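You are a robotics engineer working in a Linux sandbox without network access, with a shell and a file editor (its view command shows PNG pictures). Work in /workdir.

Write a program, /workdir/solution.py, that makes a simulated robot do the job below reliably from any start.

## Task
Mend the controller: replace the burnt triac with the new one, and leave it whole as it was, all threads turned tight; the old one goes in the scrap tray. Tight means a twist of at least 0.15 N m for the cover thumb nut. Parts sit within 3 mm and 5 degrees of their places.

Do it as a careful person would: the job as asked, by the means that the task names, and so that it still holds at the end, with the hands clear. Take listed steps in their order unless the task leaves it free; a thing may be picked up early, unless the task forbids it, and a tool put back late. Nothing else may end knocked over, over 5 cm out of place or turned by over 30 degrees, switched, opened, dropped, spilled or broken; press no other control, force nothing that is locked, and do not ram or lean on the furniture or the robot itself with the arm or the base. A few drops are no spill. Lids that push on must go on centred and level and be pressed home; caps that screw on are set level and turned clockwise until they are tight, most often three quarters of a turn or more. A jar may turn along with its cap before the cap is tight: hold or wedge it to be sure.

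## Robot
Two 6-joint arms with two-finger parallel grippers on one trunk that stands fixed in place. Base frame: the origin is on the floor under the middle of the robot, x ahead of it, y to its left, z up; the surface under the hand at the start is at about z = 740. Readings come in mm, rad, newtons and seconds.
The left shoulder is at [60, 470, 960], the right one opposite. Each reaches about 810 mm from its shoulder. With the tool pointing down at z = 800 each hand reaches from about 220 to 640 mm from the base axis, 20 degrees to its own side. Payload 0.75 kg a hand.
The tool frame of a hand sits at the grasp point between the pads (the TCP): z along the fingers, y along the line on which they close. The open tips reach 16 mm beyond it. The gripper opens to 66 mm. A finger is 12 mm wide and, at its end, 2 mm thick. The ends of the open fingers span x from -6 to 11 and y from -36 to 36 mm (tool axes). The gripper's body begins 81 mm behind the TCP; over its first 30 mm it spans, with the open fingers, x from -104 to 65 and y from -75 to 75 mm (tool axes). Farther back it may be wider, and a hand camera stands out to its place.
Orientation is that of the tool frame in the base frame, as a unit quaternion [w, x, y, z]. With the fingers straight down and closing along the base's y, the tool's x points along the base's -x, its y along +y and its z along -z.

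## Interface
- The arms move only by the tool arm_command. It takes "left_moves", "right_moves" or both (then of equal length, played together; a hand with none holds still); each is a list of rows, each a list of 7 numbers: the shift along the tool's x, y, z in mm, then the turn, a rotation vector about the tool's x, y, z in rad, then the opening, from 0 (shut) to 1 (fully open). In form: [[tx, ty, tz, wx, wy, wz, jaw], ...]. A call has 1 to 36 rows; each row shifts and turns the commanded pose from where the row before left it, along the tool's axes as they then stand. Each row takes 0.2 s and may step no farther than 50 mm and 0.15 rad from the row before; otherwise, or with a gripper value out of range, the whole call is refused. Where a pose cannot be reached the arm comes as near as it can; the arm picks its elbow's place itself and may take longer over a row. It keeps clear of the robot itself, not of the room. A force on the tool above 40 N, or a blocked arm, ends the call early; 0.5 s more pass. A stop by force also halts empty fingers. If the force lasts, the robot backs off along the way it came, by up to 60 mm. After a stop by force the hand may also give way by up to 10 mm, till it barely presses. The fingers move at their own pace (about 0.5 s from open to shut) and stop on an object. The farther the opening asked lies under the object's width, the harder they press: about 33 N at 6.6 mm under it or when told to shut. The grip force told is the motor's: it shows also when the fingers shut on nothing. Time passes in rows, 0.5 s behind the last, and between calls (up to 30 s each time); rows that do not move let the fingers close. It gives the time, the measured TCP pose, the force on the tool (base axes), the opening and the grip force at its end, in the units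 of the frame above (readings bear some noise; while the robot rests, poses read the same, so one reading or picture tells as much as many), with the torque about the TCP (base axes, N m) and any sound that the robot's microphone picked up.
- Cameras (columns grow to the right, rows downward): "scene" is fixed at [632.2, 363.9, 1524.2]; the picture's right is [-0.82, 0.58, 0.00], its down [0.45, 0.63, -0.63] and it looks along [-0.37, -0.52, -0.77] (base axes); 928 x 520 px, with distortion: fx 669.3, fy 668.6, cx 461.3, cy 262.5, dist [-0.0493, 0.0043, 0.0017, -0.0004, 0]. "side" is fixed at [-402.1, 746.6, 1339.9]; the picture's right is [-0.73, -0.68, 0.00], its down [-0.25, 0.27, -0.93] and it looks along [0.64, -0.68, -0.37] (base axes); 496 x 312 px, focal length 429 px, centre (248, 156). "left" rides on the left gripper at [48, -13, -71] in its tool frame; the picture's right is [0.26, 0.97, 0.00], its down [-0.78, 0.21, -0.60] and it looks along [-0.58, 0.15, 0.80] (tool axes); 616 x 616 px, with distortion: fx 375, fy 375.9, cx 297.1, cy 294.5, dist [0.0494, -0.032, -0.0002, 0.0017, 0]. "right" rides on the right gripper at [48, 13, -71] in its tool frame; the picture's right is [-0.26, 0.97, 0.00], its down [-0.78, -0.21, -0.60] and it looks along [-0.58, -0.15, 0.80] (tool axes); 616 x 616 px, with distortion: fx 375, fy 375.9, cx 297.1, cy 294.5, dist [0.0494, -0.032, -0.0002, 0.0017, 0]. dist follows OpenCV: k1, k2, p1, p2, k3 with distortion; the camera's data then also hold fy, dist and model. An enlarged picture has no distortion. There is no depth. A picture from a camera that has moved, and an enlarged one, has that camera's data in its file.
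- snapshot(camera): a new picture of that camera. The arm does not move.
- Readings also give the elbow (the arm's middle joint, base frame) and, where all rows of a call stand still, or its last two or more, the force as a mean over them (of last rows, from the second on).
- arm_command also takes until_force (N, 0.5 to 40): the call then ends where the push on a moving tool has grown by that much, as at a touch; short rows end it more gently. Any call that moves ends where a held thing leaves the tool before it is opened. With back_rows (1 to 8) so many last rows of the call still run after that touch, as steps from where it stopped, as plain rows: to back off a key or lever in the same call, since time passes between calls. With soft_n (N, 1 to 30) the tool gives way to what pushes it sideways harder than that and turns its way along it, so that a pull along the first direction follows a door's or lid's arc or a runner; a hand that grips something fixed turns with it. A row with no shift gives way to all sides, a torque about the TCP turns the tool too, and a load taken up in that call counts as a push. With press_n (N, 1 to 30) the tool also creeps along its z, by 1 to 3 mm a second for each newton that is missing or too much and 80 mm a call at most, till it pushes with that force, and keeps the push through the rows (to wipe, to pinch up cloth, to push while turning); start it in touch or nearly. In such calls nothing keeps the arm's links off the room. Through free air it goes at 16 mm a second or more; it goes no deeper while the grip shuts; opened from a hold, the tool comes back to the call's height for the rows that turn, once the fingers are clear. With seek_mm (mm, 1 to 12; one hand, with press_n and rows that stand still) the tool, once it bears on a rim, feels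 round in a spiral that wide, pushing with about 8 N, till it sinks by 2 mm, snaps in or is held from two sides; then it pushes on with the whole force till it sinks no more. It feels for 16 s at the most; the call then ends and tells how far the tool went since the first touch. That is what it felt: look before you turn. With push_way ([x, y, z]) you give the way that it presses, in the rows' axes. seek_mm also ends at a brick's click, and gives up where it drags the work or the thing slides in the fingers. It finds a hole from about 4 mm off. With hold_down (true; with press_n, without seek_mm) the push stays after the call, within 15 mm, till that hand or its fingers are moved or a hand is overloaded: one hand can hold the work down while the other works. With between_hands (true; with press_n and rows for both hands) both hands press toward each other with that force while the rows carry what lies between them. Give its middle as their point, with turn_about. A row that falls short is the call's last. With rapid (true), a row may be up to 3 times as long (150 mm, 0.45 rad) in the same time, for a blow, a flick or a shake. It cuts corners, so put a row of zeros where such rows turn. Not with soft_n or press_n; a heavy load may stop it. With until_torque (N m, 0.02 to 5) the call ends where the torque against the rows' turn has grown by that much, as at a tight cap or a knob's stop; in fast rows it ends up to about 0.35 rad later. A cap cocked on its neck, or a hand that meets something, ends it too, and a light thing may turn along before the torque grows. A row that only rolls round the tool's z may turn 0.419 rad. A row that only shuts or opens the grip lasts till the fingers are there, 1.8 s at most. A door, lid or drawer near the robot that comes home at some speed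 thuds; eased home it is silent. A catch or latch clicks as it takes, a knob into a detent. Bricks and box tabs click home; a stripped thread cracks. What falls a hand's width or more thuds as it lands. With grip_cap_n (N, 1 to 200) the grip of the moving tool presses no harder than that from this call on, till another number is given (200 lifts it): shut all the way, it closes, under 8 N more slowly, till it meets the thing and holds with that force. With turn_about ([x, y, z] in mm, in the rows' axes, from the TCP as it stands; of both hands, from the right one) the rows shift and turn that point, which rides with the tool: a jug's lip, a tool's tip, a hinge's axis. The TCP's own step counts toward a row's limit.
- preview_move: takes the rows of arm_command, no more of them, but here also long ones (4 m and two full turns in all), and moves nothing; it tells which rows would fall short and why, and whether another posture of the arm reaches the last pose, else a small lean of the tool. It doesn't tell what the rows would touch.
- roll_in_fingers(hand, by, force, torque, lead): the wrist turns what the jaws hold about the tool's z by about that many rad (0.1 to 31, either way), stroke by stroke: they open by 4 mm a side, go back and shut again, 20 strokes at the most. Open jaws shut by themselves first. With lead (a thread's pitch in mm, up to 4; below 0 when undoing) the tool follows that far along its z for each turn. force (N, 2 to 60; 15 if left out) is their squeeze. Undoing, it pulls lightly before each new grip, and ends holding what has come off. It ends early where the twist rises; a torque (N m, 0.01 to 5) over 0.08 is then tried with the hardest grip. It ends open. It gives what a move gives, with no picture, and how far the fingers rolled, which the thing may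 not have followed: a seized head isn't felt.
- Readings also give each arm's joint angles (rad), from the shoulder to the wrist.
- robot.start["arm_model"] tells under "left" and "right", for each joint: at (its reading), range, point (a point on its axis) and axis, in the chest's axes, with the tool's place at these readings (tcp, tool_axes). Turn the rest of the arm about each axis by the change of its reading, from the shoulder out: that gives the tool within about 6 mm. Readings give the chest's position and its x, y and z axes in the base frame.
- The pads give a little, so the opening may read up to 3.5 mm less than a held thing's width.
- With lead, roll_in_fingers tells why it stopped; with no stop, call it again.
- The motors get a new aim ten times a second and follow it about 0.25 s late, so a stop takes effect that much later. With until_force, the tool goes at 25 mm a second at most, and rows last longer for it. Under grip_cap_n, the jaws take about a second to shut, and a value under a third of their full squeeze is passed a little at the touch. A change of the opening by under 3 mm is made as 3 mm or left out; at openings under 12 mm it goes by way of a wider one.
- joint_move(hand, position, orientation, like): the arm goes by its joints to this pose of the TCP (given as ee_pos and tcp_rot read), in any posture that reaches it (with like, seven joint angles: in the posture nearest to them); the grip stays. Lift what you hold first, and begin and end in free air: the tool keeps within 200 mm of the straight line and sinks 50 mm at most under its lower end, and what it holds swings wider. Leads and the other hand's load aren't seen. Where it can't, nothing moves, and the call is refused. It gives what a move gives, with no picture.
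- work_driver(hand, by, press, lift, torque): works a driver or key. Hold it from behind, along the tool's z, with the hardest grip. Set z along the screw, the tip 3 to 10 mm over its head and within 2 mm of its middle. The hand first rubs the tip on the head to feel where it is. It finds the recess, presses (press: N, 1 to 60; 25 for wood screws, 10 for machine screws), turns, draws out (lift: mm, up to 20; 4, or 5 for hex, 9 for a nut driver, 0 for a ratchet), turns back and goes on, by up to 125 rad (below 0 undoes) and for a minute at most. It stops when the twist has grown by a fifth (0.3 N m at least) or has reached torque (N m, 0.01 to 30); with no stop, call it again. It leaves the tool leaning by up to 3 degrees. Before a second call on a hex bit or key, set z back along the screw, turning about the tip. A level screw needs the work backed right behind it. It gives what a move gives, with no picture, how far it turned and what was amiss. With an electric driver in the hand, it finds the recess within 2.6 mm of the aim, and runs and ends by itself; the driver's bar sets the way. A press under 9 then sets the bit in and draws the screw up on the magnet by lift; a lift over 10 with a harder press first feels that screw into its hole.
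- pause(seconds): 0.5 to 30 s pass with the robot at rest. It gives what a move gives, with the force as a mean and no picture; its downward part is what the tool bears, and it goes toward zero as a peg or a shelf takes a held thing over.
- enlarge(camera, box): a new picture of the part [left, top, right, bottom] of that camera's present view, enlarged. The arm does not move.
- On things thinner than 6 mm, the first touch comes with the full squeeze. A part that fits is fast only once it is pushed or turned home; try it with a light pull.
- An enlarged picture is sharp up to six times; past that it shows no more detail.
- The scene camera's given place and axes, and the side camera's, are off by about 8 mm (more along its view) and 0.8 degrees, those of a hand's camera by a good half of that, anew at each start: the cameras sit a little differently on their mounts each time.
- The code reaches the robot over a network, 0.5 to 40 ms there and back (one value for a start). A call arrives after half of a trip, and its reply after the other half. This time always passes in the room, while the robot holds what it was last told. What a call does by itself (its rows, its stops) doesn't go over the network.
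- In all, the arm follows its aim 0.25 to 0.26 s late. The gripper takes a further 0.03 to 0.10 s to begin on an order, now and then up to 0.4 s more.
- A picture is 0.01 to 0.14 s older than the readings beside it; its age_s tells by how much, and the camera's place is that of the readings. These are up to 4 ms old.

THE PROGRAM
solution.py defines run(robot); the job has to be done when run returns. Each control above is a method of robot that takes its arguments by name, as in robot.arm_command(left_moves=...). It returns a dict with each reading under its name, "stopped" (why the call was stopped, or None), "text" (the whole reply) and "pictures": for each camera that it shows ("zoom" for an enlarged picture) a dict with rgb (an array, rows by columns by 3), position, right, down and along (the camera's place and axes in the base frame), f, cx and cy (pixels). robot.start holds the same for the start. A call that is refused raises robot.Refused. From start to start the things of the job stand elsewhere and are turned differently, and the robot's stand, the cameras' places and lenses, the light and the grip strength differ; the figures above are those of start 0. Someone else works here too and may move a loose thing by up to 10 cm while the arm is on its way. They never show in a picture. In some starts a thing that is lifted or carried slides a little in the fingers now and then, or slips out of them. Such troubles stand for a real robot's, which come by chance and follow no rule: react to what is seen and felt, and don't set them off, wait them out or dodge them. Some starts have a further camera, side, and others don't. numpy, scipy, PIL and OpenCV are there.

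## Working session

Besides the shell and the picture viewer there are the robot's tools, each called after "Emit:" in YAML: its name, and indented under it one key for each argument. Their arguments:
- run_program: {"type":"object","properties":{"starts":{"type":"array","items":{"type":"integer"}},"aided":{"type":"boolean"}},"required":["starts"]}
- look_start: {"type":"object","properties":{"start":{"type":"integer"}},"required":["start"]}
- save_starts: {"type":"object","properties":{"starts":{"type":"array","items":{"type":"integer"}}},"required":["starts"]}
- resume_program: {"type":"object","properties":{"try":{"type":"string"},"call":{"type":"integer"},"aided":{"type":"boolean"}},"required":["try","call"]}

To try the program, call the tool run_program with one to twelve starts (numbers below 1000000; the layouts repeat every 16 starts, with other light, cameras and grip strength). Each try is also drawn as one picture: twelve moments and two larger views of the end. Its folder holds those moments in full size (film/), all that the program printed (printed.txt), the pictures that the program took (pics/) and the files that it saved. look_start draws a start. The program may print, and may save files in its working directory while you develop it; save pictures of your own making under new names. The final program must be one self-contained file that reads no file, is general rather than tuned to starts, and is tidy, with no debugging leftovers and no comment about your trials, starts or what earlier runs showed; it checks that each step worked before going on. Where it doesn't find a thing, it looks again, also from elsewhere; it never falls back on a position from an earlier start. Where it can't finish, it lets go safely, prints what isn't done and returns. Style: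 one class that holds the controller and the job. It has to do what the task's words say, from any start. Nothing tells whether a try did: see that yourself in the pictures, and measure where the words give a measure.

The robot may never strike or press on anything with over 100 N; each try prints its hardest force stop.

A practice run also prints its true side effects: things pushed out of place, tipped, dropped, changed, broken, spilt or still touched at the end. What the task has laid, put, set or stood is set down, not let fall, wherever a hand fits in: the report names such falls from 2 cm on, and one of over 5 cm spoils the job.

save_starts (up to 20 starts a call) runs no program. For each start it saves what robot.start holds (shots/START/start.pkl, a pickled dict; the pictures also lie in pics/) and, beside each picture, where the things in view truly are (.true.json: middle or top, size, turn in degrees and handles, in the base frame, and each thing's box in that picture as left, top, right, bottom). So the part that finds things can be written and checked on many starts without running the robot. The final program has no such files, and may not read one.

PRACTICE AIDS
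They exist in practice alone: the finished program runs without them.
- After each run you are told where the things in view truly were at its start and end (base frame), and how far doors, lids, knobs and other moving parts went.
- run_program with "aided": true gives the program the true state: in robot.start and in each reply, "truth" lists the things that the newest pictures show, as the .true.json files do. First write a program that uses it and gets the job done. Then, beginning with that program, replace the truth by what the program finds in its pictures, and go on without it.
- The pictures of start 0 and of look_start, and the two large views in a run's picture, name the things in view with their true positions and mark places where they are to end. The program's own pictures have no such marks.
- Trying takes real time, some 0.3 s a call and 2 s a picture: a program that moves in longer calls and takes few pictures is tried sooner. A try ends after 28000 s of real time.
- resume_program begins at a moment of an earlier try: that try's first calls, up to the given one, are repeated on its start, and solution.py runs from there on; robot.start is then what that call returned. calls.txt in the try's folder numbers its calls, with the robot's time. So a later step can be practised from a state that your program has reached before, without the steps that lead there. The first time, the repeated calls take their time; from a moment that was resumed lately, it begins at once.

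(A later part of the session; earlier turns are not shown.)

Emit:
run_program:
  starts: [21,23,32,33,34,35,36,37,38,39,40,41]
  aided: true

```text
start 21: the program ran to its end; ended at 855 s after 659 calls; force stops 0; side effects: none; picture: runs/037_start21/film.png
truly, at the start (base frame, mm): cream cover middle [444.0, -47.0, 790.0], turned -90.0 degrees; triac middle [336.0, 100.0, 759.0], turned -79.0 degrees; cover thumb nut middle [444.0, 19.0, 801.0], turned -90.0 degrees; cover thumb nut middle [444.0, -113.0, 801.0], turned -90.0 degrees; black controller knob middle [444.0, -73.0, 807.0], turned -90.0 degrees; scrap tray top [427.0, 127.0, 755.0], turned -170.0 degrees; scrap tray middle [427.0, 127.0, 760.0], turned -170.0 degrees; controller housing middle [444.0, -47.0, 781.0], turned -90.0 degrees; green project board middle [399.0, -47.0, 751.0], turned -90.0 degrees
truly, at the end (base frame, mm): cream cover middle [434.0, -48.0, 790.0], turned -89.0 degrees; triac middle [433.0, -18.0, 772.0], turned -89.0 degrees; cover thumb nut middle [433.0, 18.0, 801.0], turned -99.0 degrees; cover thumb nut middle [434.0, -114.0, 801.0], turned -81.0 degrees; black controller knob middle [434.0, -74.0, 807.0], turned -89.0 degrees; burnt triac middle [427.0, 127.0, 766.0], turned -92.0 degrees; scrap tray top [427.0, 127.0, 755.0], turned -170.0 degrees; scrap tray middle [427.0, 127.0, 760.0], turned -170.0 degrees; controller housing middle [434.0, -48.0, 781.0], turned -89.0 degrees; green project board middle [400.0, -47.0, 751.0], turned -90.0 degrees
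[363] Trouble: the cover has slipped out of the fingers.
[659] ALL DONE

start 23: the program ran to its end; ended at 857 s after 653 calls; force stops 0; side effects: none; picture: runs/037_start23/film.png
truly, at the start (base frame, mm): cream cover middle [444.0, -47.0, 790.0], turned -90.0 degrees; triac middle [292.0, 121.0, 759.0], turned -110.0 degrees; cover thumb nut middle [444.0, 19.0, 801.0], turned -90.0 degrees; cover thumb nut middle [444.0, -113.0, 801.0], turned -90.0 degrees; black controller knob middle [444.0, -73.0, 807.0], turned -90.0 degrees; scrap tray top [478.0, 117.0, 755.0], turned 125.0 degrees; controller housing middle [444.0, -47.0, 781.0], turned -90.0 degrees; green project board middle [399.0, -47.0, 751.0], turned -90.0 degrees; scrap tray middle [478.0, 117.0, 760.0], turned 125.0 degrees; controller leaflet middle [668.0, -35.0, 873.0], turned -92.0 degrees
truly, at the end (base frame, mm): cream cover middle [441.0, -51.0, 790.0], turned -90.0 degrees; triac middle [442.0, -22.0, 772.0], turned -90.0 degrees; cover thumb nut middle [442.0, 14.0, 801.0], turned -72.0 degrees; cover thumb nut middle [442.0, -118.0, 801.0], turned -64.0 degrees; black controller knob middle [442.0, -78.0, 807.0], turned -90.0 degrees; burnt triac middle [478.0, 116.0, 766.0], turned -90.0 degrees; scrap tray top [478.0, 117.0, 755.0], turned 125.0 degrees; scrap tray middle [478.0, 117.0, 760.0], turned 125.0 degrees; controller housing middle [442.0, -52.0, 781.0], turned -90.0 degrees; green project board middle [400.0, -47.0, 751.0], turned -90.0 degrees; blue t-shirt middle [603.0, 484.0, 786.0], its own corners (two of the hem, then the upper outer ends) [[561.0, 386.0, 742.0], [579.0, 418.0, 741.0], [642.0, 387.0, 770.0], [629.0, 388.0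, 744.0]], the middle of its top edge [624.0, 543.0, 819.0], 12% lying open; controller leaflet middle [668.0, -35.0, 873.0], turned -92.0 degrees
[653] ALL DONE

start 32: the program ran to its end; ended at 822 s after 643 calls; force stops 0; side effects: none; picture: runs/037_start32/film.png
truly, at the start (base frame, mm): cream cover middle [444.0, -97.0, 790.0], turned -90.0 degrees; triac middle [312.0, 59.0, 759.0], turned 140.0 degrees; cover thumb nut middle [444.0, -31.0, 801.0], turned -90.0 degrees; cover thumb nut middle [444.0, -163.0, 801.0], turned -90.0 degrees; black controller knob middle [444.0, -123.0, 807.0], turned -90.0 degrees; scrap tray top [412.0, 108.0, 755.0], turned -8.0 degrees; scrap tray middle [412.0, 108.0, 760.0], turned -8.0 degrees; controller housing middle [444.0, -97.0, 781.0], turned -90.0 degrees; green project board middle [399.0, -97.0, 751.0], turned -90.0 degrees; controller leaflet middle [649.0, -117.0, 873.0], turned -90.0 degrees
truly, at the end (base frame, mm): cream cover middle [441.0, -101.0, 790.0], turned -90.0 degrees; triac middle [441.0, -72.0, 772.0], turned -90.0 degrees; cover thumb nut middle [440.0, -36.0, 801.0], turned -65.0 degrees; cover thumb nut middle [442.0, -168.0, 801.0], turned -69.0 degrees; black controller knob middle [441.0, -128.0, 807.0], turned -89.0 degrees; burnt triac middle [412.0, 107.0, 766.0], turned -91.0 degrees; scrap tray top [412.0, 108.0, 755.0], turned -8.0 degrees; scrap tray middle [412.0, 108.0, 760.0], turned -8.0 degrees; controller housing middle [441.0, -102.0, 781.0], turned -89.0 degrees; green project board middle [400.0, -96.0, 751.0], turned -90.0 degrees; controller leaflet middle [649.0, -117.0, 873.0], turned -90.0 degrees; blue t-shirt middle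 [603.0, 435.0, 786.0], its own corners (two of the hem, then the upper outer ends) [[560.0, 337.0, 742.0], [578.0, 368.0, 741.0], [642.0, 338.0, 770.0], [628.0, 339.0, 744.0]], the middle of its top edge [624.0, 493.0, 819.0], 12% lying open
[643] ALL DONE

start 33: the program ran to its end; ended at 858 s after 668 calls; force stops 0; side effects: none; picture: runs/037_start33/film.png
truly, at the start (base frame, mm): cream cover middle [494.0, -97.0, 790.0], turned -90.0 degrees; triac middle [372.0, 55.0, 759.0], turned 120.0 degrees; cover thumb nut middle [494.0, -31.0, 801.0], turned -90.0 degrees; cover thumb nut middle [494.0, -163.0, 801.0], turned -90.0 degrees; black controller knob middle [494.0, -123.0, 807.0], turned -90.0 degrees; scrap tray top [454.0, 115.0, 755.0], turned 86.0 degrees; scrap tray middle [454.0, 115.0, 760.0], turned 86.0 degrees; controller housing middle [494.0, -97.0, 781.0], turned -90.0 degrees; green project board middle [449.0, -97.0, 751.0], turned -90.0 degrees; controller leaflet middle [734.0, -91.0, 873.0], turned -99.0 degrees
truly, at the end (base frame, mm): cream cover middle [487.0, -98.0, 790.0], turned -90.0 degrees; triac middle [488.0, -69.0, 772.0], turned -90.0 degrees; cover thumb nut middle [487.0, -33.0, 801.0], turned -63.0 degrees; cover thumb nut middle [488.0, -165.0, 801.0], turned -63.0 degrees; black controller knob middle [488.0, -125.0, 807.0], turned -88.0 degrees; burnt triac middle [454.0, 115.0, 766.0], turned -92.0 degrees; scrap tray top [454.0, 115.0, 755.0], turned 86.0 degrees; scrap tray middle [454.0, 115.0, 760.0], turned 86.0 degrees; green project board middle [450.0, -96.0, 751.0], turned -90.0 degrees; controller housing middle [488.0, -99.0, 781.0], turned -90.0 degrees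; blue t-shirt middle [653.0, 434.0, 786.0], its own corners (two of the hem, then the upper outer ends) [[611.0, 336.0, 742.0], [629.0, 368.0, 741.0], [692.0, 337.0, 770.0], [679.0, 338.0, 744.0]], the middle of its top edge [674.0, 493.0, 819.0], 12% lying open
[399] Trouble: the right nut is not where it was.
[668] ALL DONE

start 34: the program ran to its end; ended at 614 s after 531 calls; force stops 0; side effects: mend box was pushed out of place; picture: runs/037_start34/film.png
truly, at the start (base frame, mm): cream cover middle [444.0, -47.0, 790.0], turned -90.0 degrees; triac middle [292.0, 87.0, 759.0], turned -49.0 degrees; cover thumb nut middle [444.0, 19.0, 801.0], turned -90.0 degrees; cover thumb nut middle [444.0, -113.0, 801.0], turned -90.0 degrees; black controller knob middle [444.0, -73.0, 807.0], turned -90.0 degrees; scrap tray top [449.0, 158.0, 755.0], turned -90.0 degrees; controller housing middle [444.0, -47.0, 781.0], turned -90.0 degrees; green project board middle [399.0, -47.0, 751.0], turned -90.0 degrees; scrap tray middle [449.0, 158.0, 760.0], turned -90.0 degrees; controller leaflet middle [705.0, -39.0, 873.0], turned -81.0 degrees
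truly, at the end (base frame, mm): cream cover middle [477.0, -146.0, 767.0], turned -63.0 degrees; triac middle [387.0, -63.0, 772.0], turned -91.0 degrees; cover thumb nut middle [323.0, -297.0, 757.0], turned -95.0 degrees; cover thumb nut middle [375.0, -276.0, 757.0], turned -97.0 degrees; black controller knob middle [345.0, -216.0, 760.0], turned -89.0 degrees; burnt triac middle [448.0, 157.0, 766.0], turned -91.0 degrees; scrap tray top [449.0, 158.0, 755.0], turned -90.0 degrees; scrap tray middle [449.0, 158.0, 760.0], turned -90.0 degrees; controller housing middle [386.0, -93.0, 781.0], turned -91.0 degrees; green project board middle [400.0, -47.0, 751.0], turned -90.0 degrees; blue t-shirt middle [603.0, 484.0, 786.0], its own corners (two of the hem, then the upper outer ends) [[561.0, 386.0, 742.0], [579.0, 418.0, 741.0], [642.0, 387.0, 770.0], [629.0, 388.0, 744.0]], the middle of its top edge [624.0, 543.0, 819.0], 12% lying open
[257] Trouble: the cover has slipped out of the fingers.
[300] Trouble: something is in the way of the right fingers.
[413] Trouble: the cover is not where it was.
[431] Trouble: the cover is not where it was.
[463] Trouble: the cover is not where it was.
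[478] Trouble: the cover is not where it was.
[510] Trouble: the cover is not where it was.
[525] Trouble: the cover is not where it was.
[531] NOT DONE put the cover on

start 35: the program ran to its end; ended at 880 s after 699 calls; force stops 0; side effects: none; picture: runs/037_start35/film.png
truly, at the start (base frame, mm): cream cover middle [444.0, -97.0, 790.0], turned -90.0 degrees; triac middle [303.0, 65.0, 759.0], turned 28.0 degrees; cover thumb nut middle [444.0, -31.0, 801.0], turned -90.0 degrees; cover thumb nut middle [444.0, -163.0, 801.0], turned -90.0 degrees; black controller knob middle [444.0, -123.0, 807.0], turned -90.0 degrees; scrap tray top [449.0, 108.0, 755.0], turned -90.0 degrees; scrap tray middle [449.0, 108.0, 760.0], turned -90.0 degrees; controller housing middle [444.0, -97.0, 781.0], turned -90.0 degrees; green project board middle [399.0, -97.0, 751.0], turned -90.0 degrees; controller leaflet middle [697.0, -98.0, 873.0], turned -95.0 degrees
truly, at the end (base frame, mm): cream cover middle [441.0, -102.0, 790.0], turned -90.0 degrees; triac middle [441.0, -73.0, 772.0], turned -89.0 degrees; cover thumb nut middle [440.0, -37.0, 801.0], turned -87.0 degrees; cover thumb nut middle [441.0, -169.0, 801.0], turned -68.0 degrees; black controller knob middle [441.0, -129.0, 807.0], turned -91.0 degrees; burnt triac middle [450.0, 106.0, 766.0], turned -92.0 degrees; scrap tray top [449.0, 108.0, 755.0], turned -90.0 degrees; scrap tray middle [449.0, 108.0, 760.0], turned -90.0 degrees; controller housing middle [441.0, -103.0, 781.0], turned -90.0 degrees; green project board middle [400.0, -96.0, 751.0], turned -90.0 degrees; blue t-shirt middle [603.0, 434.0, 786.0], its own corners (two of the hem, then the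 upper outer ends) [[561.0, 336.0, 742.0], [579.0, 368.0, 741.0], [642.0, 337.0, 770.0], [629.0, 338.0, 744.0]], the middle of its top edge [624.0, 493.0, 819.0], 12% lying open; controller leaflet middle [697.0, -98.0, 873.0], turned -95.0 degrees
[699] ALL DONE

start 36: the program ran to its end; ended at 880 s after 675 calls; force stops 0; side effects: none; picture: runs/037_start36/film.png
truly, at the start (base frame, mm): cream cover middle [444.0, -97.0, 790.0], turned -90.0 degrees; triac middle [333.0, 64.0, 759.0], turned 139.0 degrees; cover thumb nut middle [444.0, -31.0, 801.0], turned -90.0 degrees; cover thumb nut middle [444.0, -163.0, 801.0], turned -90.0 degrees; black controller knob middle [444.0, -123.0, 807.0], turned -90.0 degrees; scrap tray top [493.0, 51.0, 755.0], turned -171.0 degrees; controller housing middle [444.0, -97.0, 781.0], turned -90.0 degrees; green project board middle [399.0, -97.0, 751.0], turned -90.0 degrees; scrap tray middle [493.0, 51.0, 760.0], turned -171.0 degrees; controller leaflet middle [705.0, -77.0, 873.0], turned -87.0 degrees
truly, at the end (base frame, mm): cream cover middle [441.0, -101.0, 790.0], turned -90.0 degrees; triac middle [440.0, -72.0, 772.0], turned -90.0 degrees; cover thumb nut middle [440.0, -36.0, 801.0], turned -73.0 degrees; cover thumb nut middle [440.0, -168.0, 801.0], turned -66.0 degrees; black controller knob middle [440.0, -128.0, 807.0], turned -91.0 degrees; burnt triac middle [494.0, 52.0, 766.0], turned -94.0 degrees; scrap tray top [493.0, 51.0, 755.0], turned -171.0 degrees; controller housing middle [440.0, -102.0, 781.0], turned -90.0 degrees; green project board middle [400.0, -96.0, 751.0], turned -90.0 degrees; scrap tray middle [493.0, 51.0, 760.0], turned -171.0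 degrees; blue t-shirt middle [603.0, 434.0, 786.0], its own corners (two of the hem, then the upper outer ends) [[561.0, 336.0, 742.0], [579.0, 368.0, 741.0], [642.0, 337.0, 770.0], [629.0, 338.0, 744.0]], the middle of its top edge [624.0, 493.0, 819.0], 12% lying open; controller leaflet middle [705.0, -77.0, 873.0], turned -87.0 degrees
[397] Trouble: the right nut has slipped out of the fingers.
[675] ALL DONE

start 37: the program ran to its end; ended at 855 s after 657 calls; force stops 0; side effects: none; picture: runs/037_start37/film.png
truly, at the start (base frame, mm): cream cover middle [444.0, -47.0, 790.0], turned -90.0 degrees; triac middle [336.0, 100.0, 759.0], turned -79.0 degrees; cover thumb nut middle [444.0, 19.0, 801.0], turned -90.0 degrees; cover thumb nut middle [444.0, -113.0, 801.0], turned -90.0 degrees; black controller knob middle [444.0, -73.0, 807.0], turned -90.0 degrees; scrap tray top [427.0, 127.0, 755.0], turned -170.0 degrees; controller housing middle [444.0, -47.0, 781.0], turned -90.0 degrees; green project board middle [399.0, -47.0, 751.0], turned -90.0 degrees; scrap tray middle [427.0, 127.0, 760.0], turned -170.0 degrees
truly, at the end (base frame, mm): cream cover middle [441.0, -51.0, 790.0], turned -89.0 degrees; triac middle [440.0, -21.0, 772.0], turned -89.0 degrees; cover thumb nut middle [440.0, 15.0, 801.0], turned -95.0 degrees; cover thumb nut middle [441.0, -117.0, 801.0], turned -60.0 degrees; black controller knob middle [441.0, -77.0, 807.0], turned -90.0 degrees; burnt triac middle [426.0, 127.0, 766.0], turned -104.0 degrees; scrap tray top [427.0, 127.0, 755.0], turned -170.0 degrees; scrap tray middle [427.0, 127.0, 760.0], turned -170.0 degrees; controller housing middle [441.0, -51.0, 781.0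], turned -89.0 degrees; green project board middle [400.0, -46.0, 751.0], turned -90.0 degrees; blue t-shirt middle [603.0, 485.0, 786.0], its own corners (two of the hem, then the upper outer ends) [[560.0, 387.0, 742.0], [578.0, 418.0, 741.0], [642.0, 388.0, 770.0], [628.0, 389.0, 744.0]], the middle of its top edge [624.0, 543.0, 819.0], 12% lying open
[657] ALL DONE

start 38: the program ran to its end; ended at 841 s after 665 calls; force stops 0; side effects: none; picture: runs/037_start38/film.png
truly, at the start (base frame, mm): cream cover middle [394.0, -47.0, 790.0], turned -90.0 degrees; triac middle [307.0, 161.0, 759.0], turned 17.0 degrees; cover thumb nut middle [394.0, 19.0, 801.0], turned -90.0 degrees; cover thumb nut middle [394.0, -113.0, 801.0], turned -90.0 degrees; black controller knob middle [394.0, -73.0, 807.0], turned -90.0 degrees; scrap tray top [407.0, 110.0, 755.0], turned 165.0 degrees; controller housing middle [394.0, -47.0, 781.0], turned -90.0 degrees; green project board middle [349.0, -47.0, 751.0], turned -90.0 degrees; controller leaflet middle [594.0, -52.0, 873.0], turned -88.0 degrees; scrap tray middle [407.0, 110.0, 760.0], turned 165.0 degrees
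truly, at the end (base frame, mm): cream cover middle [390.0, -51.0, 790.0], turned -90.0 degrees; triac middle [391.0, -22.0, 772.0], turned -90.0 degrees; cover thumb nut middle [390.0, 14.0, 801.0], turned -71.0 degrees; cover thumb nut middle [391.0, -118.0, 801.0], turned -73.0 degrees; black controller knob middle [391.0, -78.0, 807.0], turned -93.0 degrees; burnt triac middle [408.0, 113.0, 766.0], turned -93.0 degrees; scrap tray top [407.0, 110.0, 755.0], turned 165.0 degrees; scrap tray middle [407.0, 110.0, 760.0], turned 165.0 degrees; controller housing middle [391.0, -52.0, 781.0], turned -90.0 degrees; green project board middle [350.0, -46.0, 751.0], turned -90.0 degrees; controller leaflet middle [594.0, -52.0, 873.0], turned -88.0 degrees; blue t-shirt middle [553.0, 484.0, 786.0], its own corners (two of the hem, then the upper outer ends) [[511.0, 386.0, 742.0], [529.0, 418.0, 741.0], [592.0, 387.0, 770.0], [579.0, 388.0, 744.0]], the middle of its top edge [574.0, 543.0, 819.0], 12% lying open
[611] Trouble: the knob is not where it was.
[665] ALL DONE

start 39: the program ran to its end; ended at 802 s after 633 calls; force stops 0; side effects: none; picture: runs/037_start39/film.png
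truly, at the start (base frame, mm): cream cover middle [444.0, -47.0, 790.0], turned -90.0 degrees; triac middle [292.0, 121.0, 759.0], turned -110.0 degrees; cover thumb nut middle [444.0, 19.0, 801.0], turned -90.0 degrees; cover thumb nut middle [444.0, -113.0, 801.0], turned -90.0 degrees; black controller knob middle [444.0, -73.0, 807.0], turned -90.0 degrees; scrap tray top [478.0, 117.0, 755.0], turned 125.0 degrees; controller housing middle [444.0, -47.0, 781.0], turned -90.0 degrees; green project board middle [399.0, -47.0, 751.0], turned -90.0 degrees; scrap tray middle [478.0, 117.0, 760.0], turned 125.0 degrees; controller leaflet middle [668.0, -35.0, 873.0], turned -92.0 degrees
truly, at the end (base frame, mm): cream cover middle [441.0, -51.0, 790.0], turned -90.0 degrees; triac middle [441.0, -22.0, 772.0], turned -90.0 degrees; cover thumb nut middle [441.0, 14.0, 801.0], turned -72.0 degrees; cover thumb nut middle [442.0, -118.0, 801.0], turned -79.0 degrees; black controller knob middle [441.0, -78.0, 807.0], turned -91.0 degrees; burnt triac middle [478.0, 118.0, 766.0], turned -88.0 degrees; scrap tray top [478.0, 117.0, 755.0], turned 125.0 degrees; scrap tray middle [478.0, 117.0, 760.0], turned 125.0 degrees; controller housing middle [441.0, -52.0, 781.0], turned -89.0 degrees; green project board middle [400.0, -47.0, 751.0], turned -90.0 degrees; blue t-shirt middle [603.0, 484.0, 786.0], its own corners (two of the hem, then the upper outer ends) [[561.0, 386.0, 742.0], [579.0, 418.0, 741.0], [642.0, 387.0, 770.0], [629.0, 388.0, 744.0]], the middle of its top edge [624.0, 543.0, 819.0], 12% lying open; controller leaflet middle [668.0, -35.0, 873.0], turned -92.0 degrees
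[633] ALL DONE

start 40: the program ran to its end; ended at 851 s after 673 calls; force stops 0; side effects: none; picture: runs/037_start40/film.png
truly, at the start (base frame, mm): cream cover middle [444.0, -97.0, 790.0], turned -90.0 degrees; triac middle [301.0, 94.0, 759.0], turned -178.0 degrees; cover thumb nut middle [444.0, -31.0, 801.0], turned -90.0 degrees; cover thumb nut middle [444.0, -163.0, 801.0], turned -90.0 degrees; black controller knob middle [444.0, -123.0, 807.0], turned -90.0 degrees; scrap tray top [407.0, 101.0, 755.0], turned 23.0 degrees; controller housing middle [444.0, -97.0, 781.0], turned -90.0 degrees; green project board middle [399.0, -97.0, 751.0], turned -90.0 degrees; scrap tray middle [407.0, 101.0, 760.0], turned 23.0 degrees; controller leaflet middle [722.0, -104.0, 873.0], turned -91.0 degrees
truly, at the end (base frame, mm): cream cover middle [442.0, -99.0, 790.0], turned -90.0 degrees; triac middle [442.0, -69.0, 772.0], turned -90.0 degrees; cover thumb nut middle [442.0, -33.0, 801.0], turned -65.0 degrees; cover thumb nut middle [443.0, -165.0, 801.0], turned -63.0 degrees; black controller knob middle [443.0, -125.0, 807.0], turned -90.0 degrees; scrap tray top [407.0, 101.0, 755.0], turned 23.0 degrees; scrap tray middle [407.0, 101.0, 760.0], turned 23.0 degrees; controller housing middle [442.0, -99.0, 781.0], turned -90.0 degrees; green project board middle [400.0, -96.0, 751.0], turned -90.0 degrees; blue t-shirt middle [603.0, 434.0, 786.0], its own corners (two of the hem, then the upper outer ends) [[561.0, 336.0, 742.0], [579.0, 368.0, 741.0], [642.0, 337.0, 770.0], [629.0, 338.0, 744.0]], the middle of its top edge [624.0, 493.0, 819.0], 12% lying open; controller leaflet middle [722.0, -104.0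, 873.0], turned -91.0 degrees
[673] ALL DONE

start 41: the program ran to its end; ended at 811 s after 623 calls; force stops 0; side effects: none; picture: runs/037_start41/film.png
truly, at the start (base frame, mm): cream cover middle [444.0, -97.0, 790.0], turned -90.0 degrees; triac middle [309.0, 38.0, 759.0], turned -66.0 degrees; cover thumb nut middle [444.0, -31.0, 801.0], turned -90.0 degrees; cover thumb nut middle [444.0, -163.0, 801.0], turned -90.0 degrees; black controller knob middle [444.0, -123.0, 807.0], turned -90.0 degrees; scrap tray top [394.0, 75.0, 755.0], turned -13.0 degrees; scrap tray middle [394.0, 75.0, 760.0], turned -13.0 degrees; controller housing middle [444.0, -97.0, 781.0], turned -90.0 degrees; green project board middle [399.0, -97.0, 751.0], turned -90.0 degrees; controller leaflet middle [727.0, -96.0, 873.0], turned -91.0 degrees
truly, at the end (base frame, mm): cream cover middle [439.0, -99.0, 790.0], turned -89.0 degrees; triac middle [439.0, -69.0, 772.0], turned -89.0 degrees; cover thumb nut middle [439.0, -33.0, 801.0], turned -69.0 degrees; cover thumb nut middle [440.0, -165.0, 801.0], turned -75.0 degrees; black controller knob middle [440.0, -125.0, 807.0], turned -89.0 degrees; burnt triac middle [395.0, 74.0, 766.0], turned -94.0 degrees; scrap tray top [394.0, 75.0, 755.0], turned -13.0 degrees; scrap tray middle [394.0, 75.0, 760.0], turned -13.0 degrees; controller housing middle [440.0, -99.0, 781.0], turned -89.0 degrees; green project board middle [400.0, -96.0, 751.0], turned -90.0 degrees
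[623] ALL DONE
```

```bash
cd /workdir; ls; wc -l src/*.py; cat runs/037_start34/log.txt | cut -c1-220 | head -300
```

```text
a1.py
a10.py
a11.py
a12.py
a13.py
a14.py
a15.py
a16.py
a17.py
a18.py
a19.py
a2.py
a20.py
a21.py
a22.py
a23.py
a24.py
a25.py
a26.py
a27.py
a28.py
a29.py
a3.py
a30.py
a31.py
a32.py
a33.py
a34.py
a35.py
a36.py
a4.py
a5.py
a6.py
a7.py
a8.py
a9.py
ba.py
build.py
dev.py
e1.py
e10.py
e11.py
e12.py
e13.py
e14.py
e15.py
e16.py
e17.py
e18.py
e19.py
e2.py
e20.py
e21.py
e22.py
e23.py
e24.py
e25.py
e26.py
e27.py
e28.py
e29.py
e3.py
e4.py
e5.py
e6.py
e7.py
e8.py
e9.py
ed.py
final.py
full.py
kin.py
lib0.py
mont.py
pics
pv.py
runs
shots
solution.py
src
src_old1
src_old2
src_old3
src_old4
start0
t1.py
t2.py
view
vis0.py
vis1.py
   194 src/arm.py
    68 src/devtail.py
    73 src/geo.py
    10 src/head.py
   389 src/job.py
   333 src/shapes.py
   508 src/steps.py
   224 src/view.py
   246 src/work.py
  2045 total
[0] ===== 0 find the controller
[6] camera left [-0.01 -4.87  3.66] [ 5.63 -2.56  0.63] [1.   1.   0.97 0.96]
[12] camera right [ 3.74  0.4  -0.1 ] [ 3.23  3.79 -8.46] [1. 1. 1. 1.]
[14] controller? 0.668 0.779 [445.11 -53.34 750.75] 3.069
[14] controller? 0.901 0.796 [444.94 -53.31 750.99] -0.073
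[14] mat 0.990 0.526 [-0.23  0.14  0.01  0.   -0.    0.  ]
[16] workplace [0.93 1.   1.   0.51] [-0.04 -0.07 -0.  ]
[18] workplace [0.96 0.61 1.   0.56] [ 0.13 -0.05 -0.  ]
[20] workplace [0.88 0.92 0.9  0.23] [ 0.05 -0.02  0.  ]
[22] workplace [0.83 0.8  0.78 0.41] [-0.05  0.03 -0.  ]
[24] workplace [0.9  1.   0.82 0.35] [ 0.04 -0.07  0.  ]
[26] workplace [0.91 1.   0.86 0.32] [0.01 0.02 0.  ]
[28] workplace [0.94 0.62 1.   0.41] [-0.01  0.02 -0.  ]
[28] arm right 7 [  0.01  -2.45   1.89  -9.23   1.65 -68.51  -0.     0.     0.     2.17   3.15   0.  ] rms [0.29 0.48 0.24 0.18 0.3  0.21] box [444.29 -48.35 751.08] -0.002
[31] workplace [0.92 1.   1.   0.47] [-0.26  0.11  0.  ]
[33] workplace [0.87 0.85 0.57 0.25] [-0.01 -0.01  0.  ]
[35] workplace [0.86 0.94 0.79 0.36] [ 0.02  0.06 -0.  ]
[37] workplace [0.81 1.   0.6  0.57] [-0.01  0.    0.  ]
[39] workplace [0.84 0.8  0.48 0.25] [-0.04 -0.02 -0.  ]
[39] arm left 5 [ -5.91  -3.12   4.76  30.01 -25.9  -11.85  -0.89   0.76  -0.79   0.85  -3.02   0.66] rms [0.28 0.31 0.39 0.27 0.6  0.24] box [444.29 -48.35 751.08] -0.002
[40] TRUTH [('cream cover', [444, -47, 790], -90, 0), ('triac', [292, 87, 759], -49, 90), ('cover thumb nu', [444, 19, 801], -90, 0), ('cover thumb nu', [444, -113, 801], -90, 0), ('black controll', [444, -73, 807], -90,
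[40] CHECKPOINT s01 t 37.600
[40] ===== 1 find the new triac and the tray
[43]   spot tray [446.51 157.31 760.08] 86.849 103.747 0.958 1.000
[43] found tray [450.14 157.01 759.65] [ -0.     0.   -90.09]
[48]   spot new triac [296.4   89.34 759.08] 23.323 30.777 0.386 1.000
[48]   spot new triac [296.4   89.34 759.08] 23.323 30.777 0.873 1.000
[48]   spot new triac [296.4   89.34 759.08] 23.323 30.777 0.386 1.000
[48]   spot new triac [296.4   89.34 759.08] 23.323 30.777 0.351 1.000
[48] found new triac [292.97  86.59 758.05] [ 31.81 -85.86  31.81]
[50] TRUTH [('cream cover', [444, -47, 790], -90, 0), ('triac', [292, 87, 759], -49, 90), ('cover thumb nu', [444, 19, 801], -90, 0), ('cover thumb nu', [444, -113, 801], -90, 0), ('black controll', [444, -73, 807], -90,
[50] CHECKPOINT s02 t 44.000
[50] ===== 2 bring the controller within reach
[52] controller 0.903 0.819 [ 0.21  0.56 -0.02 -0.07 -0.23 -0.06]
[56] gripped 57.800
[57] carried [-6.25  0.1   0.32 -0.6   0.77  0.57]
[62] controller 0.925 0.826 [-0.45 -0.37  0.47 -0.11 -0.14 -0.11]
[62] slid [-7.32 -0.62  0.45  0.    0.    0.7 ] [386.96 -93.97 751.53]
[63] TRUTH [('cream cover', [387, -93, 790], -89, 0), ('triac', [292, 87, 759], -49, 90), ('cover thumb nu', [386, -27, 801], -89, 0), ('cover thumb nu', [388, -159, 801], -89, 0), ('black controll', [387, -119, 807], -8
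[63] CHECKPOINT s03 t 61.100
[63] ===== 3 pull the knob off
[66] controller 0.862 0.486 [ 0.27 -1.13  0.59  0.02  0.07 -0.13]
[71] controller 0.729 0.750 [ 0.12  1.42 -1.54 -0.02 -0.05  0.02]
[76] gripped 32.200
[81] !!  ['heard: pop']
[81] pulled 12 7.599 [-1.8 -3.4 -3.7] 32.200
[86] controller 0.938 0.577 [-0.43 -0.6   0.15 -0.13 -0.33  0.09]
[88] free? 59 0
[90] hold knob 0.825 0.787 [-1.63  0.01  1.74  0.02  0.01  0.01]
[92] put knob [ 0.87  1.11 -0.    0.32 -0.31  0.3 ]
[96] TRUTH [('cream cover', [387, -94, 790], -89, 0), ('triac', [292, 87, 759], -49, 90), ('cover thumb nu', [386, -28, 801], -89, 0), ('cover thumb nu', [388, -160, 801], -89, 0), ('black controll', [345, -216, 760], -8
[96] CHECKPOINT s04 t 100.900
[96] ===== 4 unscrew the right nut
[98] controller 0.923 0.834 [ 0.28 -0.4  -0.08  0.01 -0.01  0.12]
[102] sight right nut 0.893 1.000 [ 0.29  0.67  0.95  0.   -0.   -0.  ]
[106] stroke -5.683 5.683 [ 0.05  0.07 -0.04] 22.300
[109] sight right nut 0.893 1.000 [-0.17  0.29  0.99 -0.02  0.08 -0.  ]
[114] settled 5 [-0.63 -1.23 -0.76 -2.22  4.71 -3.01]
[117] stroke -5.690 11.373 [ 0.07  0.01 -0.03] 22.300
[120] sight right nut 0.857 1.000 [ 0.91 -0.3   1.05 -0.02  0.08 -0.  ]
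[124] stroke -5.686 17.059 [ 0.07 -0.05 -0.07] 22.600
[127] sight right nut 0.881 1.000 [-0.04  0.09  1.01 -0.    0.07 -0.  ]
[131] stroke -5.684 22.743 [-0.16 -0.05 -0.06] 22.800
[134] sight right nut 0.833 1.000 [-0.32  0.18  1.08  0.02  0.04 -0.  ]
[138] stroke -5.693 28.436 [-0.15 -0.1  -0.02] 22.800
[141] sight right nut 0.869 1.000 [-0.43 -0.06  1.12 -0.02  0.01 -0.  ]
[146] stroke -5.690 34.126 [-0.15 -0.1  -0.02] 22.800
[149] sight right nut 0.821 1.000 [ 0.19 -0.1   0.82  0.02  0.05 -0.  ]
[154] settled 5 [ 0.31  1.31  1.85 16.6  -7.74 -3.36]
[157] stroke -5.688 39.814 [-0.01 -0.08 -0.01] 22.800
[161] comes off 0.909 0.065 [-2.09 -1.84  8.51]
[164] free? 91 0
[166] hold right nut 0.930 0.845 [ 1.09  0.06 -2.65  0.12 -0.36 -0.01]
[168] put right nut [ 0.79  0.76  0.49  0.24 -0.09 -0.33]
[172] TRUTH [('cream cover', [386, -94, 790], -90, 0), ('triac', [292, 87, 759], -49, 90), ('cover thumb nu', [386, -28, 801], -90, 0), ('cover thumb nu', [375, -276, 757], -97, 0), ('black controll', [345, -216, 760], -
[172] CHECKPOINT s05 t 204.600
[172] ===== 5 unscrew the left nut
[174] controller 0.927 0.537 [-0.71 -0.78  0.54 -0.05 -0.1  -0.84]
[178] sight left nut 0.845 1.000 [-0.05  0.43  0.57 -0.07 -0.    0.  ]
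[184] stroke -5.690 5.690 [-0.19 -0.06 -0.04] 22.100
[187] sight left nut 0.833 1.000 [ 0.05  0.26  0.33  0.01  0.03 -0.  ]
[194] stroke -5.685 11.375 [-0.22  0.01 -0.04] 22.300
[197] sight left nut 0.845 1.000 [ 0.14  0.03  0.74  0.05  0.06 -0.  ]
[201] stroke -5.683 17.058 [ 0.01 -0.11 -0.04] 22.600
[204] sight left nut 0.869 1.000 [ 0.13 -0.29  0.73  0.01  0.04 -0.  ]
[208] stroke -5.690 22.748 [-0.17 -0.08 -0.07] 22.600
[211] sight left nut 0.845 1.000 [ 0.71  0.36  0.81  0.03  0.03 -0.  ]
[214] stroke -5.686 28.434 [-0.11 -0.1  -0.04] 22.800
[217] sight left nut 0.845 1.000 [-0.11 -0.18  1.03  0.    0.07 -0.  ]
[221] stroke -5.687 34.121 [-0.11 -0.07 -0.03] 22.800
[224] sight left nut 0.845 1.000 [ 0.66  0.95  0.76  0.01  0.09 -0.  ]
[230] stroke -5.691 39.812 [ 0.04 -0.01 -0.01] 22.800
[234] comes off 0.921 0.399 [-0.93 -2.87  6.98]
[237] free? 91 0
[239] hold left nut 0.918 0.869 [-0.93  0.06 -1.28  0.04 -0.81 -0.01]
[241] put left nut [-1.22 -0.89  0.37 -0.03 -0.04 -0.14]
[245] TRUTH [('cream cover', [387, -93, 790], -91, 0), ('triac', [292, 87, 759], -49, 90), ('cover thumb nu', [323, -297, 757], -95, 0), ('cover thumb nu', [375, -276, 757], -97, 0), ('black controll', [345, -216, 760], 
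[245] CHECKPOINT s06 t 302.800
[245] ===== 6 lift the cover off
[247] controller 1.000 0.795 [-0.45 -0.31 -0.14 -0.01 -0.13 -1.24]
[251] gripped 57.100
[257] !! stopped in row 6 (right hand): the held thing left the tool; the commanded  []
[257] TROUBLE Trouble: the cover has slipped out of the fingers. ['take_cover_off', 'lay_aside', 'park', 'put_down', 'carry', 'travel', 'move', 'play', 'lose_hold']
[265] controller? 0.867 0.950 [387.25 -94.13 750.25] -0.025
[265] controller? 0.438 0.665 [ 406.99 -149.85  779.79] 3.119
[265] controller? 0.376 0.709 [ 408.89 -161.07  776.58] -0.009
[265] controller? 0.739 0.950 [387.26 -94.15 750.3 ] 3.116
[265] controller? 0.867 0.950 [387.25 -94.13 750.24] -0.025
[268]   spot cover [ 447.12 -135.26  760.58] 12.570 23.356 0.603 0.977
[273]   spot cover [ 451.97 -144.97  760.58] 11.214 21.414 0.537 0.939
[278]   spot cover [ 446.11 -141.65  760.58] 13.774 25.070 0.594 0.971
[281]   spot cover [ 444.58 -129.22  760.58] 13.557 24.970 0.593 0.720
[285] found cover [ 438.61 -154.09  755.68] [0.   0.   0.74]
[287] TRUTH [('cream cover', [434, -162, 780], -89, 26), ('triac', [292, 87, 759], -49, 90), ('cover thumb nu', [323, -297, 757], -95, 0), ('cover thumb nu', [375, -276, 757], -97, 0), ('black controll', [345, -216, 760]
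[287] CHECKPOINT s07 t 343.600
[287] ===== 7 put the burnt triac in the tray
[289] controller 0.810 0.946 [-0.91  0.99 -1.2  -0.06  0.07  0.04]
[300] settled 6 [ -9.03  -5.08 -16.12 -15.66  -0.82   2.2 ]
[300] TROUBLE Trouble: something is in the way of the right fingers. ['scrap_old_triac', 'hold_housing', 'close_on']
[307] controller? 0.967 0.971 [386.87 -93.66 750.34] -0.029
[309] controller 0.943 0.820 [-0.77  0.28 -1.56 -0.07  0.01  0.01]
[319] gripped 57.800
[322] controller 0.956 0.576 [ 0.91 -1.55  1.03 -0.13 -0.1  -0.07]
[326] gripped 14.900
[328] !!  ['heard: pop']
[328] pulled 3 2.821 [ 1.6 -1.9 -1.2] 14.900
[330] hold burnt triac 1.000 0.500 [-1.33  0.06 -1.36 -0.06 -0.19 -0.02]
[336] sight tray 1.000 0.593 [ 0.37 -1.05  0.96 -0.09  0.09 -0.22]
[338] hold burnt triac 1.000 0.500 [-0.01  0.   -0.02  0.04  0.03 -0.12]
[341] put burnt triac [-0.97  0.49 -0.39 -0.17  0.06 -0.13]
[345] sight burnt triac 0.991 1.000 [-0.29 -0.59 -0.43 -0.07 -0.01  0.06]
[346] sight tray 1.000 0.636 [-0.12  0.    0.13 -0.07  0.06 -0.01]
[347] TRUTH [('cream cover', [477, -146, 767], -63, 7), ('triac', [292, 87, 759], -49, 90), ('cover thumb nu', [323, -297, 757], -95, 0), ('cover thumb nu', [375, -276, 757], -97, 0), ('black controll', [345, -216, 760],
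[347] CHECKPOINT s08 t 408.800
[347] ===== 8 fit the new triac
[347] plan new triac 0.000 -3.339
[349] sight new triac 0.934 1.000 [ 0.05 -0.34  0.36  0.62  0.76  0.33]
[354] gripped 28.800
[357] hold new triac 1.000 0.693 [-0.47  0.03 -0.46  0.25  0.01  0.29]
[360] put new triac [-0.86  0.23 -0.18  0.13  0.05  0.19]
[363] plan new triac -0.000 27.345
[365] sight new triac 0.934 1.000 [ 0.98  0.08 -0.62  0.47  0.02  0.88]
[371] gripped 28.800
[374] hold new triac 0.971 0.614 [ 0.06  0.21 -0.55  0.2   0.07 -0.1 ]
[376] put new triac [ 0.81  0.84 -0.81  0.1  -0.21  0.09]
[379] plan new triac 1.000 18.191
[382] sight new triac 0.798 1.000 [ 1.    1.21 -0.27 -0.2   0.11 -0.43]
[386] gripped 14.900
[390] hold new triac 0.966 0.518 [-0.62  0.09 -0.7  -0.22 -0.57 -0.05]
[391] controller 0.949 0.561 [-0.5   0.05  0.26 -0.22  0.06 -0.02]
[393] hold new triac 0.973 0.658 [ 0.04 -0.09 -0.72  0.13 -2.77 -0.02]
[394] controller 0.953 0.464 [ 0.2  -0.02 -0.14 -0.19 -0.01 -0.05]
[397] lined up [-0.19  0.1  10.11  1.54  0.27 -0.44] [ 2.31  0.   16.39]
[398] touch [ 0.97 -0.03  6.14  0.01  0.49  0.03]
[399] !! stopped in row 2 (left hand): it sank and bears again, or is held from two  []
[399] felt [ 0.64  1.1   0.87 -0.68  0.01  0.05]
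[402] !!  ['heard: snap']
[402] pushed 20 [ 0.39  1.51 -0.35] [-1.2  1.6 19.5]
[409] TRUTH [('cream cover', [477, -146, 767], -63, 7), ('triac', [387, -63, 772], -91, 0), ('cover thumb nu', [323, -297, 757], -95, 0), ('cover thumb nu', [375, -276, 757], -97, 0), ('black controll', [345, -216, 760],
[409] CHECKPOINT s09 t 489.300
[409] ===== 9 put the cover on
[411] controller 0.956 0.975 [ 0.03  1.05 -0.59  0.04  0.12  0.32]
[413] sight cover 0.145 0.831 [-1.52  2.6   1.7  -0.05 -0.04 -0.99]
[413] TROUBLE Trouble: the cover is not where it was. ['put_cover_on', 'take', 'find_again']
[420] controller? 0.964 1.000 [387.02 -94.01 750.42] -0.028
[423]   spot cover [ 475.21 -124.83  760.58] 17.117 17.708 0.434 0.955
[426]   spot cover [ 477.74 -125.4   760.58] 15.214 16.623 0.917 0.905
[426] found cover [ 476.5  -147.81  767.12] [-0.    0.   26.21]
[429] controller 0.944 0.971 [-0.31  0.35 -1.36  0.01  0.17  0.11]
[431] sight cover 0.474 0.818 [ 0.07  0.69 -3.14 -0.32 -0.21 -0.68]
[431] TROUBLE Trouble: the cover is not where it was. ['put_cover_on', 'take', 'find_again']
[438] controller? 0.964 1.000 [387.05 -93.63 749.96] -0.029
[441]   spot cover [ 473.8  -124.92  760.58] 17.712 18.148 0.986 1.000
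[441] found cover [ 476.63 -147.25  766.91] [-0.    0.   26.19]
[445]   spot knob [ 345.68 -217.12  760.58] 34.486 34.967 0.863 1.000
[445]   spot knob [ 345.68 -217.12  760.58] 34.486 34.967 0.345 1.000
[445]   spot knob [ 345.68 -217.12  760.58] 34.486 34.967 0.297 1.000
[446]   spot knob [ 375.56 -173.36  770.08] 9.310 40.393 0.250 0.750
[446]   spot knob [ 375.56 -173.36  770.08] 9.310 40.393 0.293 1.000
[446]   spot knob [ 375.56 -173.36  770.08] 9.310 40.393 0.220 0.977
[447]   spot knob [ 398.89 -160.49  770.08] 11.681 33.778 0.231 0.650
[447]   spot knob [ 398.89 -160.49  770.08] 11.681 33.778 0.414 0.707
[447]   spot knob [ 398.89 -160.49  770.08] 11.681 33.778 0.302 0.815
[448]   spot knob [ 779.23 -194.23  749.58] 29.772 72.381 0.306 1.000
[448]   spot knob [ 779.23 -194.23  749.58] 29.772 72.381 0.362 1.000
[448]   spot knob [ 779.23 -194.23  749.58] 29.772 72.381 0.283 1.000
[449]   spot knob [ 448.07 -148.77  760.58] 14.120 20.177 0.151 0.912
[449]   spot knob [ 448.07 -148.77  760.58] 14.120 20.177 0.284 1.000
[449]   spot knob [ 448.07 -148.77  760.58] 14.120 20.177 0.246 0.938
[450]   spot knob [718.12 -66.45 749.58] 9.305 34.401 0.232 1.000
[450]   spot knob [718.12 -66.45 749.58] 9.305 34.401 0.402 1.000
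[450]   spot knob [718.12 -66.45 749.58] 9.305 34.401 0.250 1.000
[450] found knob [ 344.89 -217.17  760.61] [0. 0. 0.]
[454]   spot right nut [ 376.1  -277.15  757.58] 23.285 23.334 0.726 1.000
[454]   spot right nut [ 376.1  -277.15  757.58] 23.285 23.334 0.309 1.000
[454]   spot right nut [ 376.1  -277.15  757.58] 23.285 23.334 0.345 1.000
[454] found right nut [ 374.25 -276.85  759.29] [-0. -0. -0.]
[458]   spot left nut [ 323.07 -298.88  757.58] 23.908 24.002 0.702 1.000
[458]   spot left nut [ 323.07 -298.88  757.58] 23.908 24.002 0.302 1.000
[458]   spot left nut [ 323.07 -298.88  757.58] 23.908 24.002 0.362 1.000
[458] found left nut [ 321.63 -298.46  759.26] [-0. -0. -0.]
[461] controller 0.940 0.957 [-0.28 -0.2  -1.22  0.01  0.09  0.15]
[463] sight cover 0.482 0.824 [-0.41 -0.17 -3.42 -0.36 -0.27 -0.58]
[463] TROUBLE Trouble: the cover is not where it was. ['put_cover_on', 'take', 'find_again']
[470] controller? 0.964 1.000 [387.3 -93.7 750.1] -0.028
[473]   spot cover [ 473.78 -124.86  760.58] 17.631 18.736 0.986 1.000
[473] found cover [ 476.64 -147.19  766.76] [-0.   0.  26.2]
[476] controller 0.936 0.953 [-0.46  0.11 -1.51  0.    0.1   0.2 ]
[478] sight cover 0.486 0.824 [-0.1   0.06 -3.07 -0.33 -0.23 -0.59]
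[478] TROUBLE Trouble: the cover is not where it was. ['put_cover_on', 'take', 'find_again']
[485] controller? 0.971 1.000 [387.05 -93.96 750.31] -0.027
[488]   spot cover [ 473.67 -125.05  760.58] 17.565 18.012 0.986 1.000
[488] found cover [ 476.65 -147.54  767.  ] [-0.    0.   26.18]
[492]   spot knob [ 345.85 -217.19  760.58] 34.252 34.282 0.863 1.000
[492]   spot knob [ 345.85 -217.19  760.58] 34.252 34.282 0.342 1.000
[492]   spot knob [ 345.85 -217.19  760.58] 34.252 34.282 0.271 1.000
[493]   spot knob [ 376.15 -173.64  770.08] 9.364 40.379 0.292 0.802
[493]   spot knob [ 376.15 -173.64  770.08] 9.364 40.379 0.244 1.000
[493]   spot knob [ 376.15 -173.64  770.08] 9.364 40.379 0.285 1.000
[494]   spot knob [ 777.87 -194.43  749.58] 29.804 70.837 0.288 1.000
[494]   spot knob [ 777.87 -194.43  749.58] 29.804 70.837 0.362 1.000
[494]   spot knob [ 777.87 -194.43  749.58] 29.804 70.837 0.283 1.000
[495]   spot knob [ 399.5  -160.34  770.08] 11.237 31.991 0.259 0.675
[495]   spot knob [ 399.5  -160.34  770.08] 11.237 31.991 0.419 0.756
[495]   spot knob [ 399.5  -160.34  770.08] 11.237 31.991 0.282 0.846
[496]   spot knob [ 447.85 -147.95  760.58] 12.882 19.379 0.135 0.925
[496]   spot knob [ 447.85 -147.95  760.58] 12.882 19.379 0.293 1.000
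[496]   spot knob [ 447.85 -147.95  760.58] 12.882 19.379 0.131 0.938
[497]   spot knob [718.   -66.53 749.58] 9.380 32.985 0.234 1.000
[497]   spot knob [718.   -66.53 749.58] 9.380 32.985 0.366 1.000
[497]   spot knob [718.   -66.53 749.58] 9.380 32.985 0.242 1.000
[497] found knob [ 345.12 -217.19  760.64] [-0.  0. -0.]
[501]   spot right nut [ 375.97 -277.14  757.58] 23.256 23.373 0.726 1.000
[501]   spot right nut [ 375.97 -277.14  757.58] 23.256 23.373 0.302 1.000
[501]   spot right nut [ 375.97 -277.14  757.58] 23.256 23.373 0.353 1.000
[501] found right nut [ 374.17 -276.74  759.13] [ 0. -0. -0.]
[505]   spot left nut [ 323.38 -298.62  757.58] 23.626 23.946 0.714 1.000
[505]   spot left nut [ 323.38 -298.62  757.58] 23.626 23.946 0.315 1.000
[505]   spot left nut [ 323.38 -298.62  757.58] 23.626 23.946 0.353 1.000
[505] found left nut [ 321.52 -298.23  759.71] [-0. -0.  0.]
[508] controller 0.933 0.960 [-0.27  0.6  -1.13  0.02  0.14 -0.  ]
[510] sight cover 0.482 0.818 [-0.43  0.39 -3.27 -0.33 -0.22 -0.76]
[510] TROUBLE Trouble: the cover is not where it was. ['put_cover_on', 'take', 'find_again']
[517] controller? 0.968 1.000 [386.85 -93.75 750.04] -0.029
[520]   spot cover [ 473.9  -124.74  760.58] 17.291 18.011 0.986 1.000
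[520] found cover [ 476.78 -147.16  766.73] [-0.   0.  26.2]
[523] controller 0.947 0.953 [-0.12  0.01 -1.37  0.03  0.07  0.15]
[525] sight cover 0.478 0.824 [-0.34  0.11 -3.01 -0.33 -0.21 -0.68]
[525] TROUBLE Trouble: the cover is not where it was. ['put_cover_on', 'take', 'find_again']
[526] TRUTH [('cream cover', [477, -146, 767], -63, 7), ('triac', [387, -63, 772], -91, 0), ('cover thumb nu', [323, -297, 757], -95, 0), ('cover thumb nu', [375, -276, 757], -97, 0), ('black controll', [345, -216, 760],
[531] NOT DONE put the cover on
```

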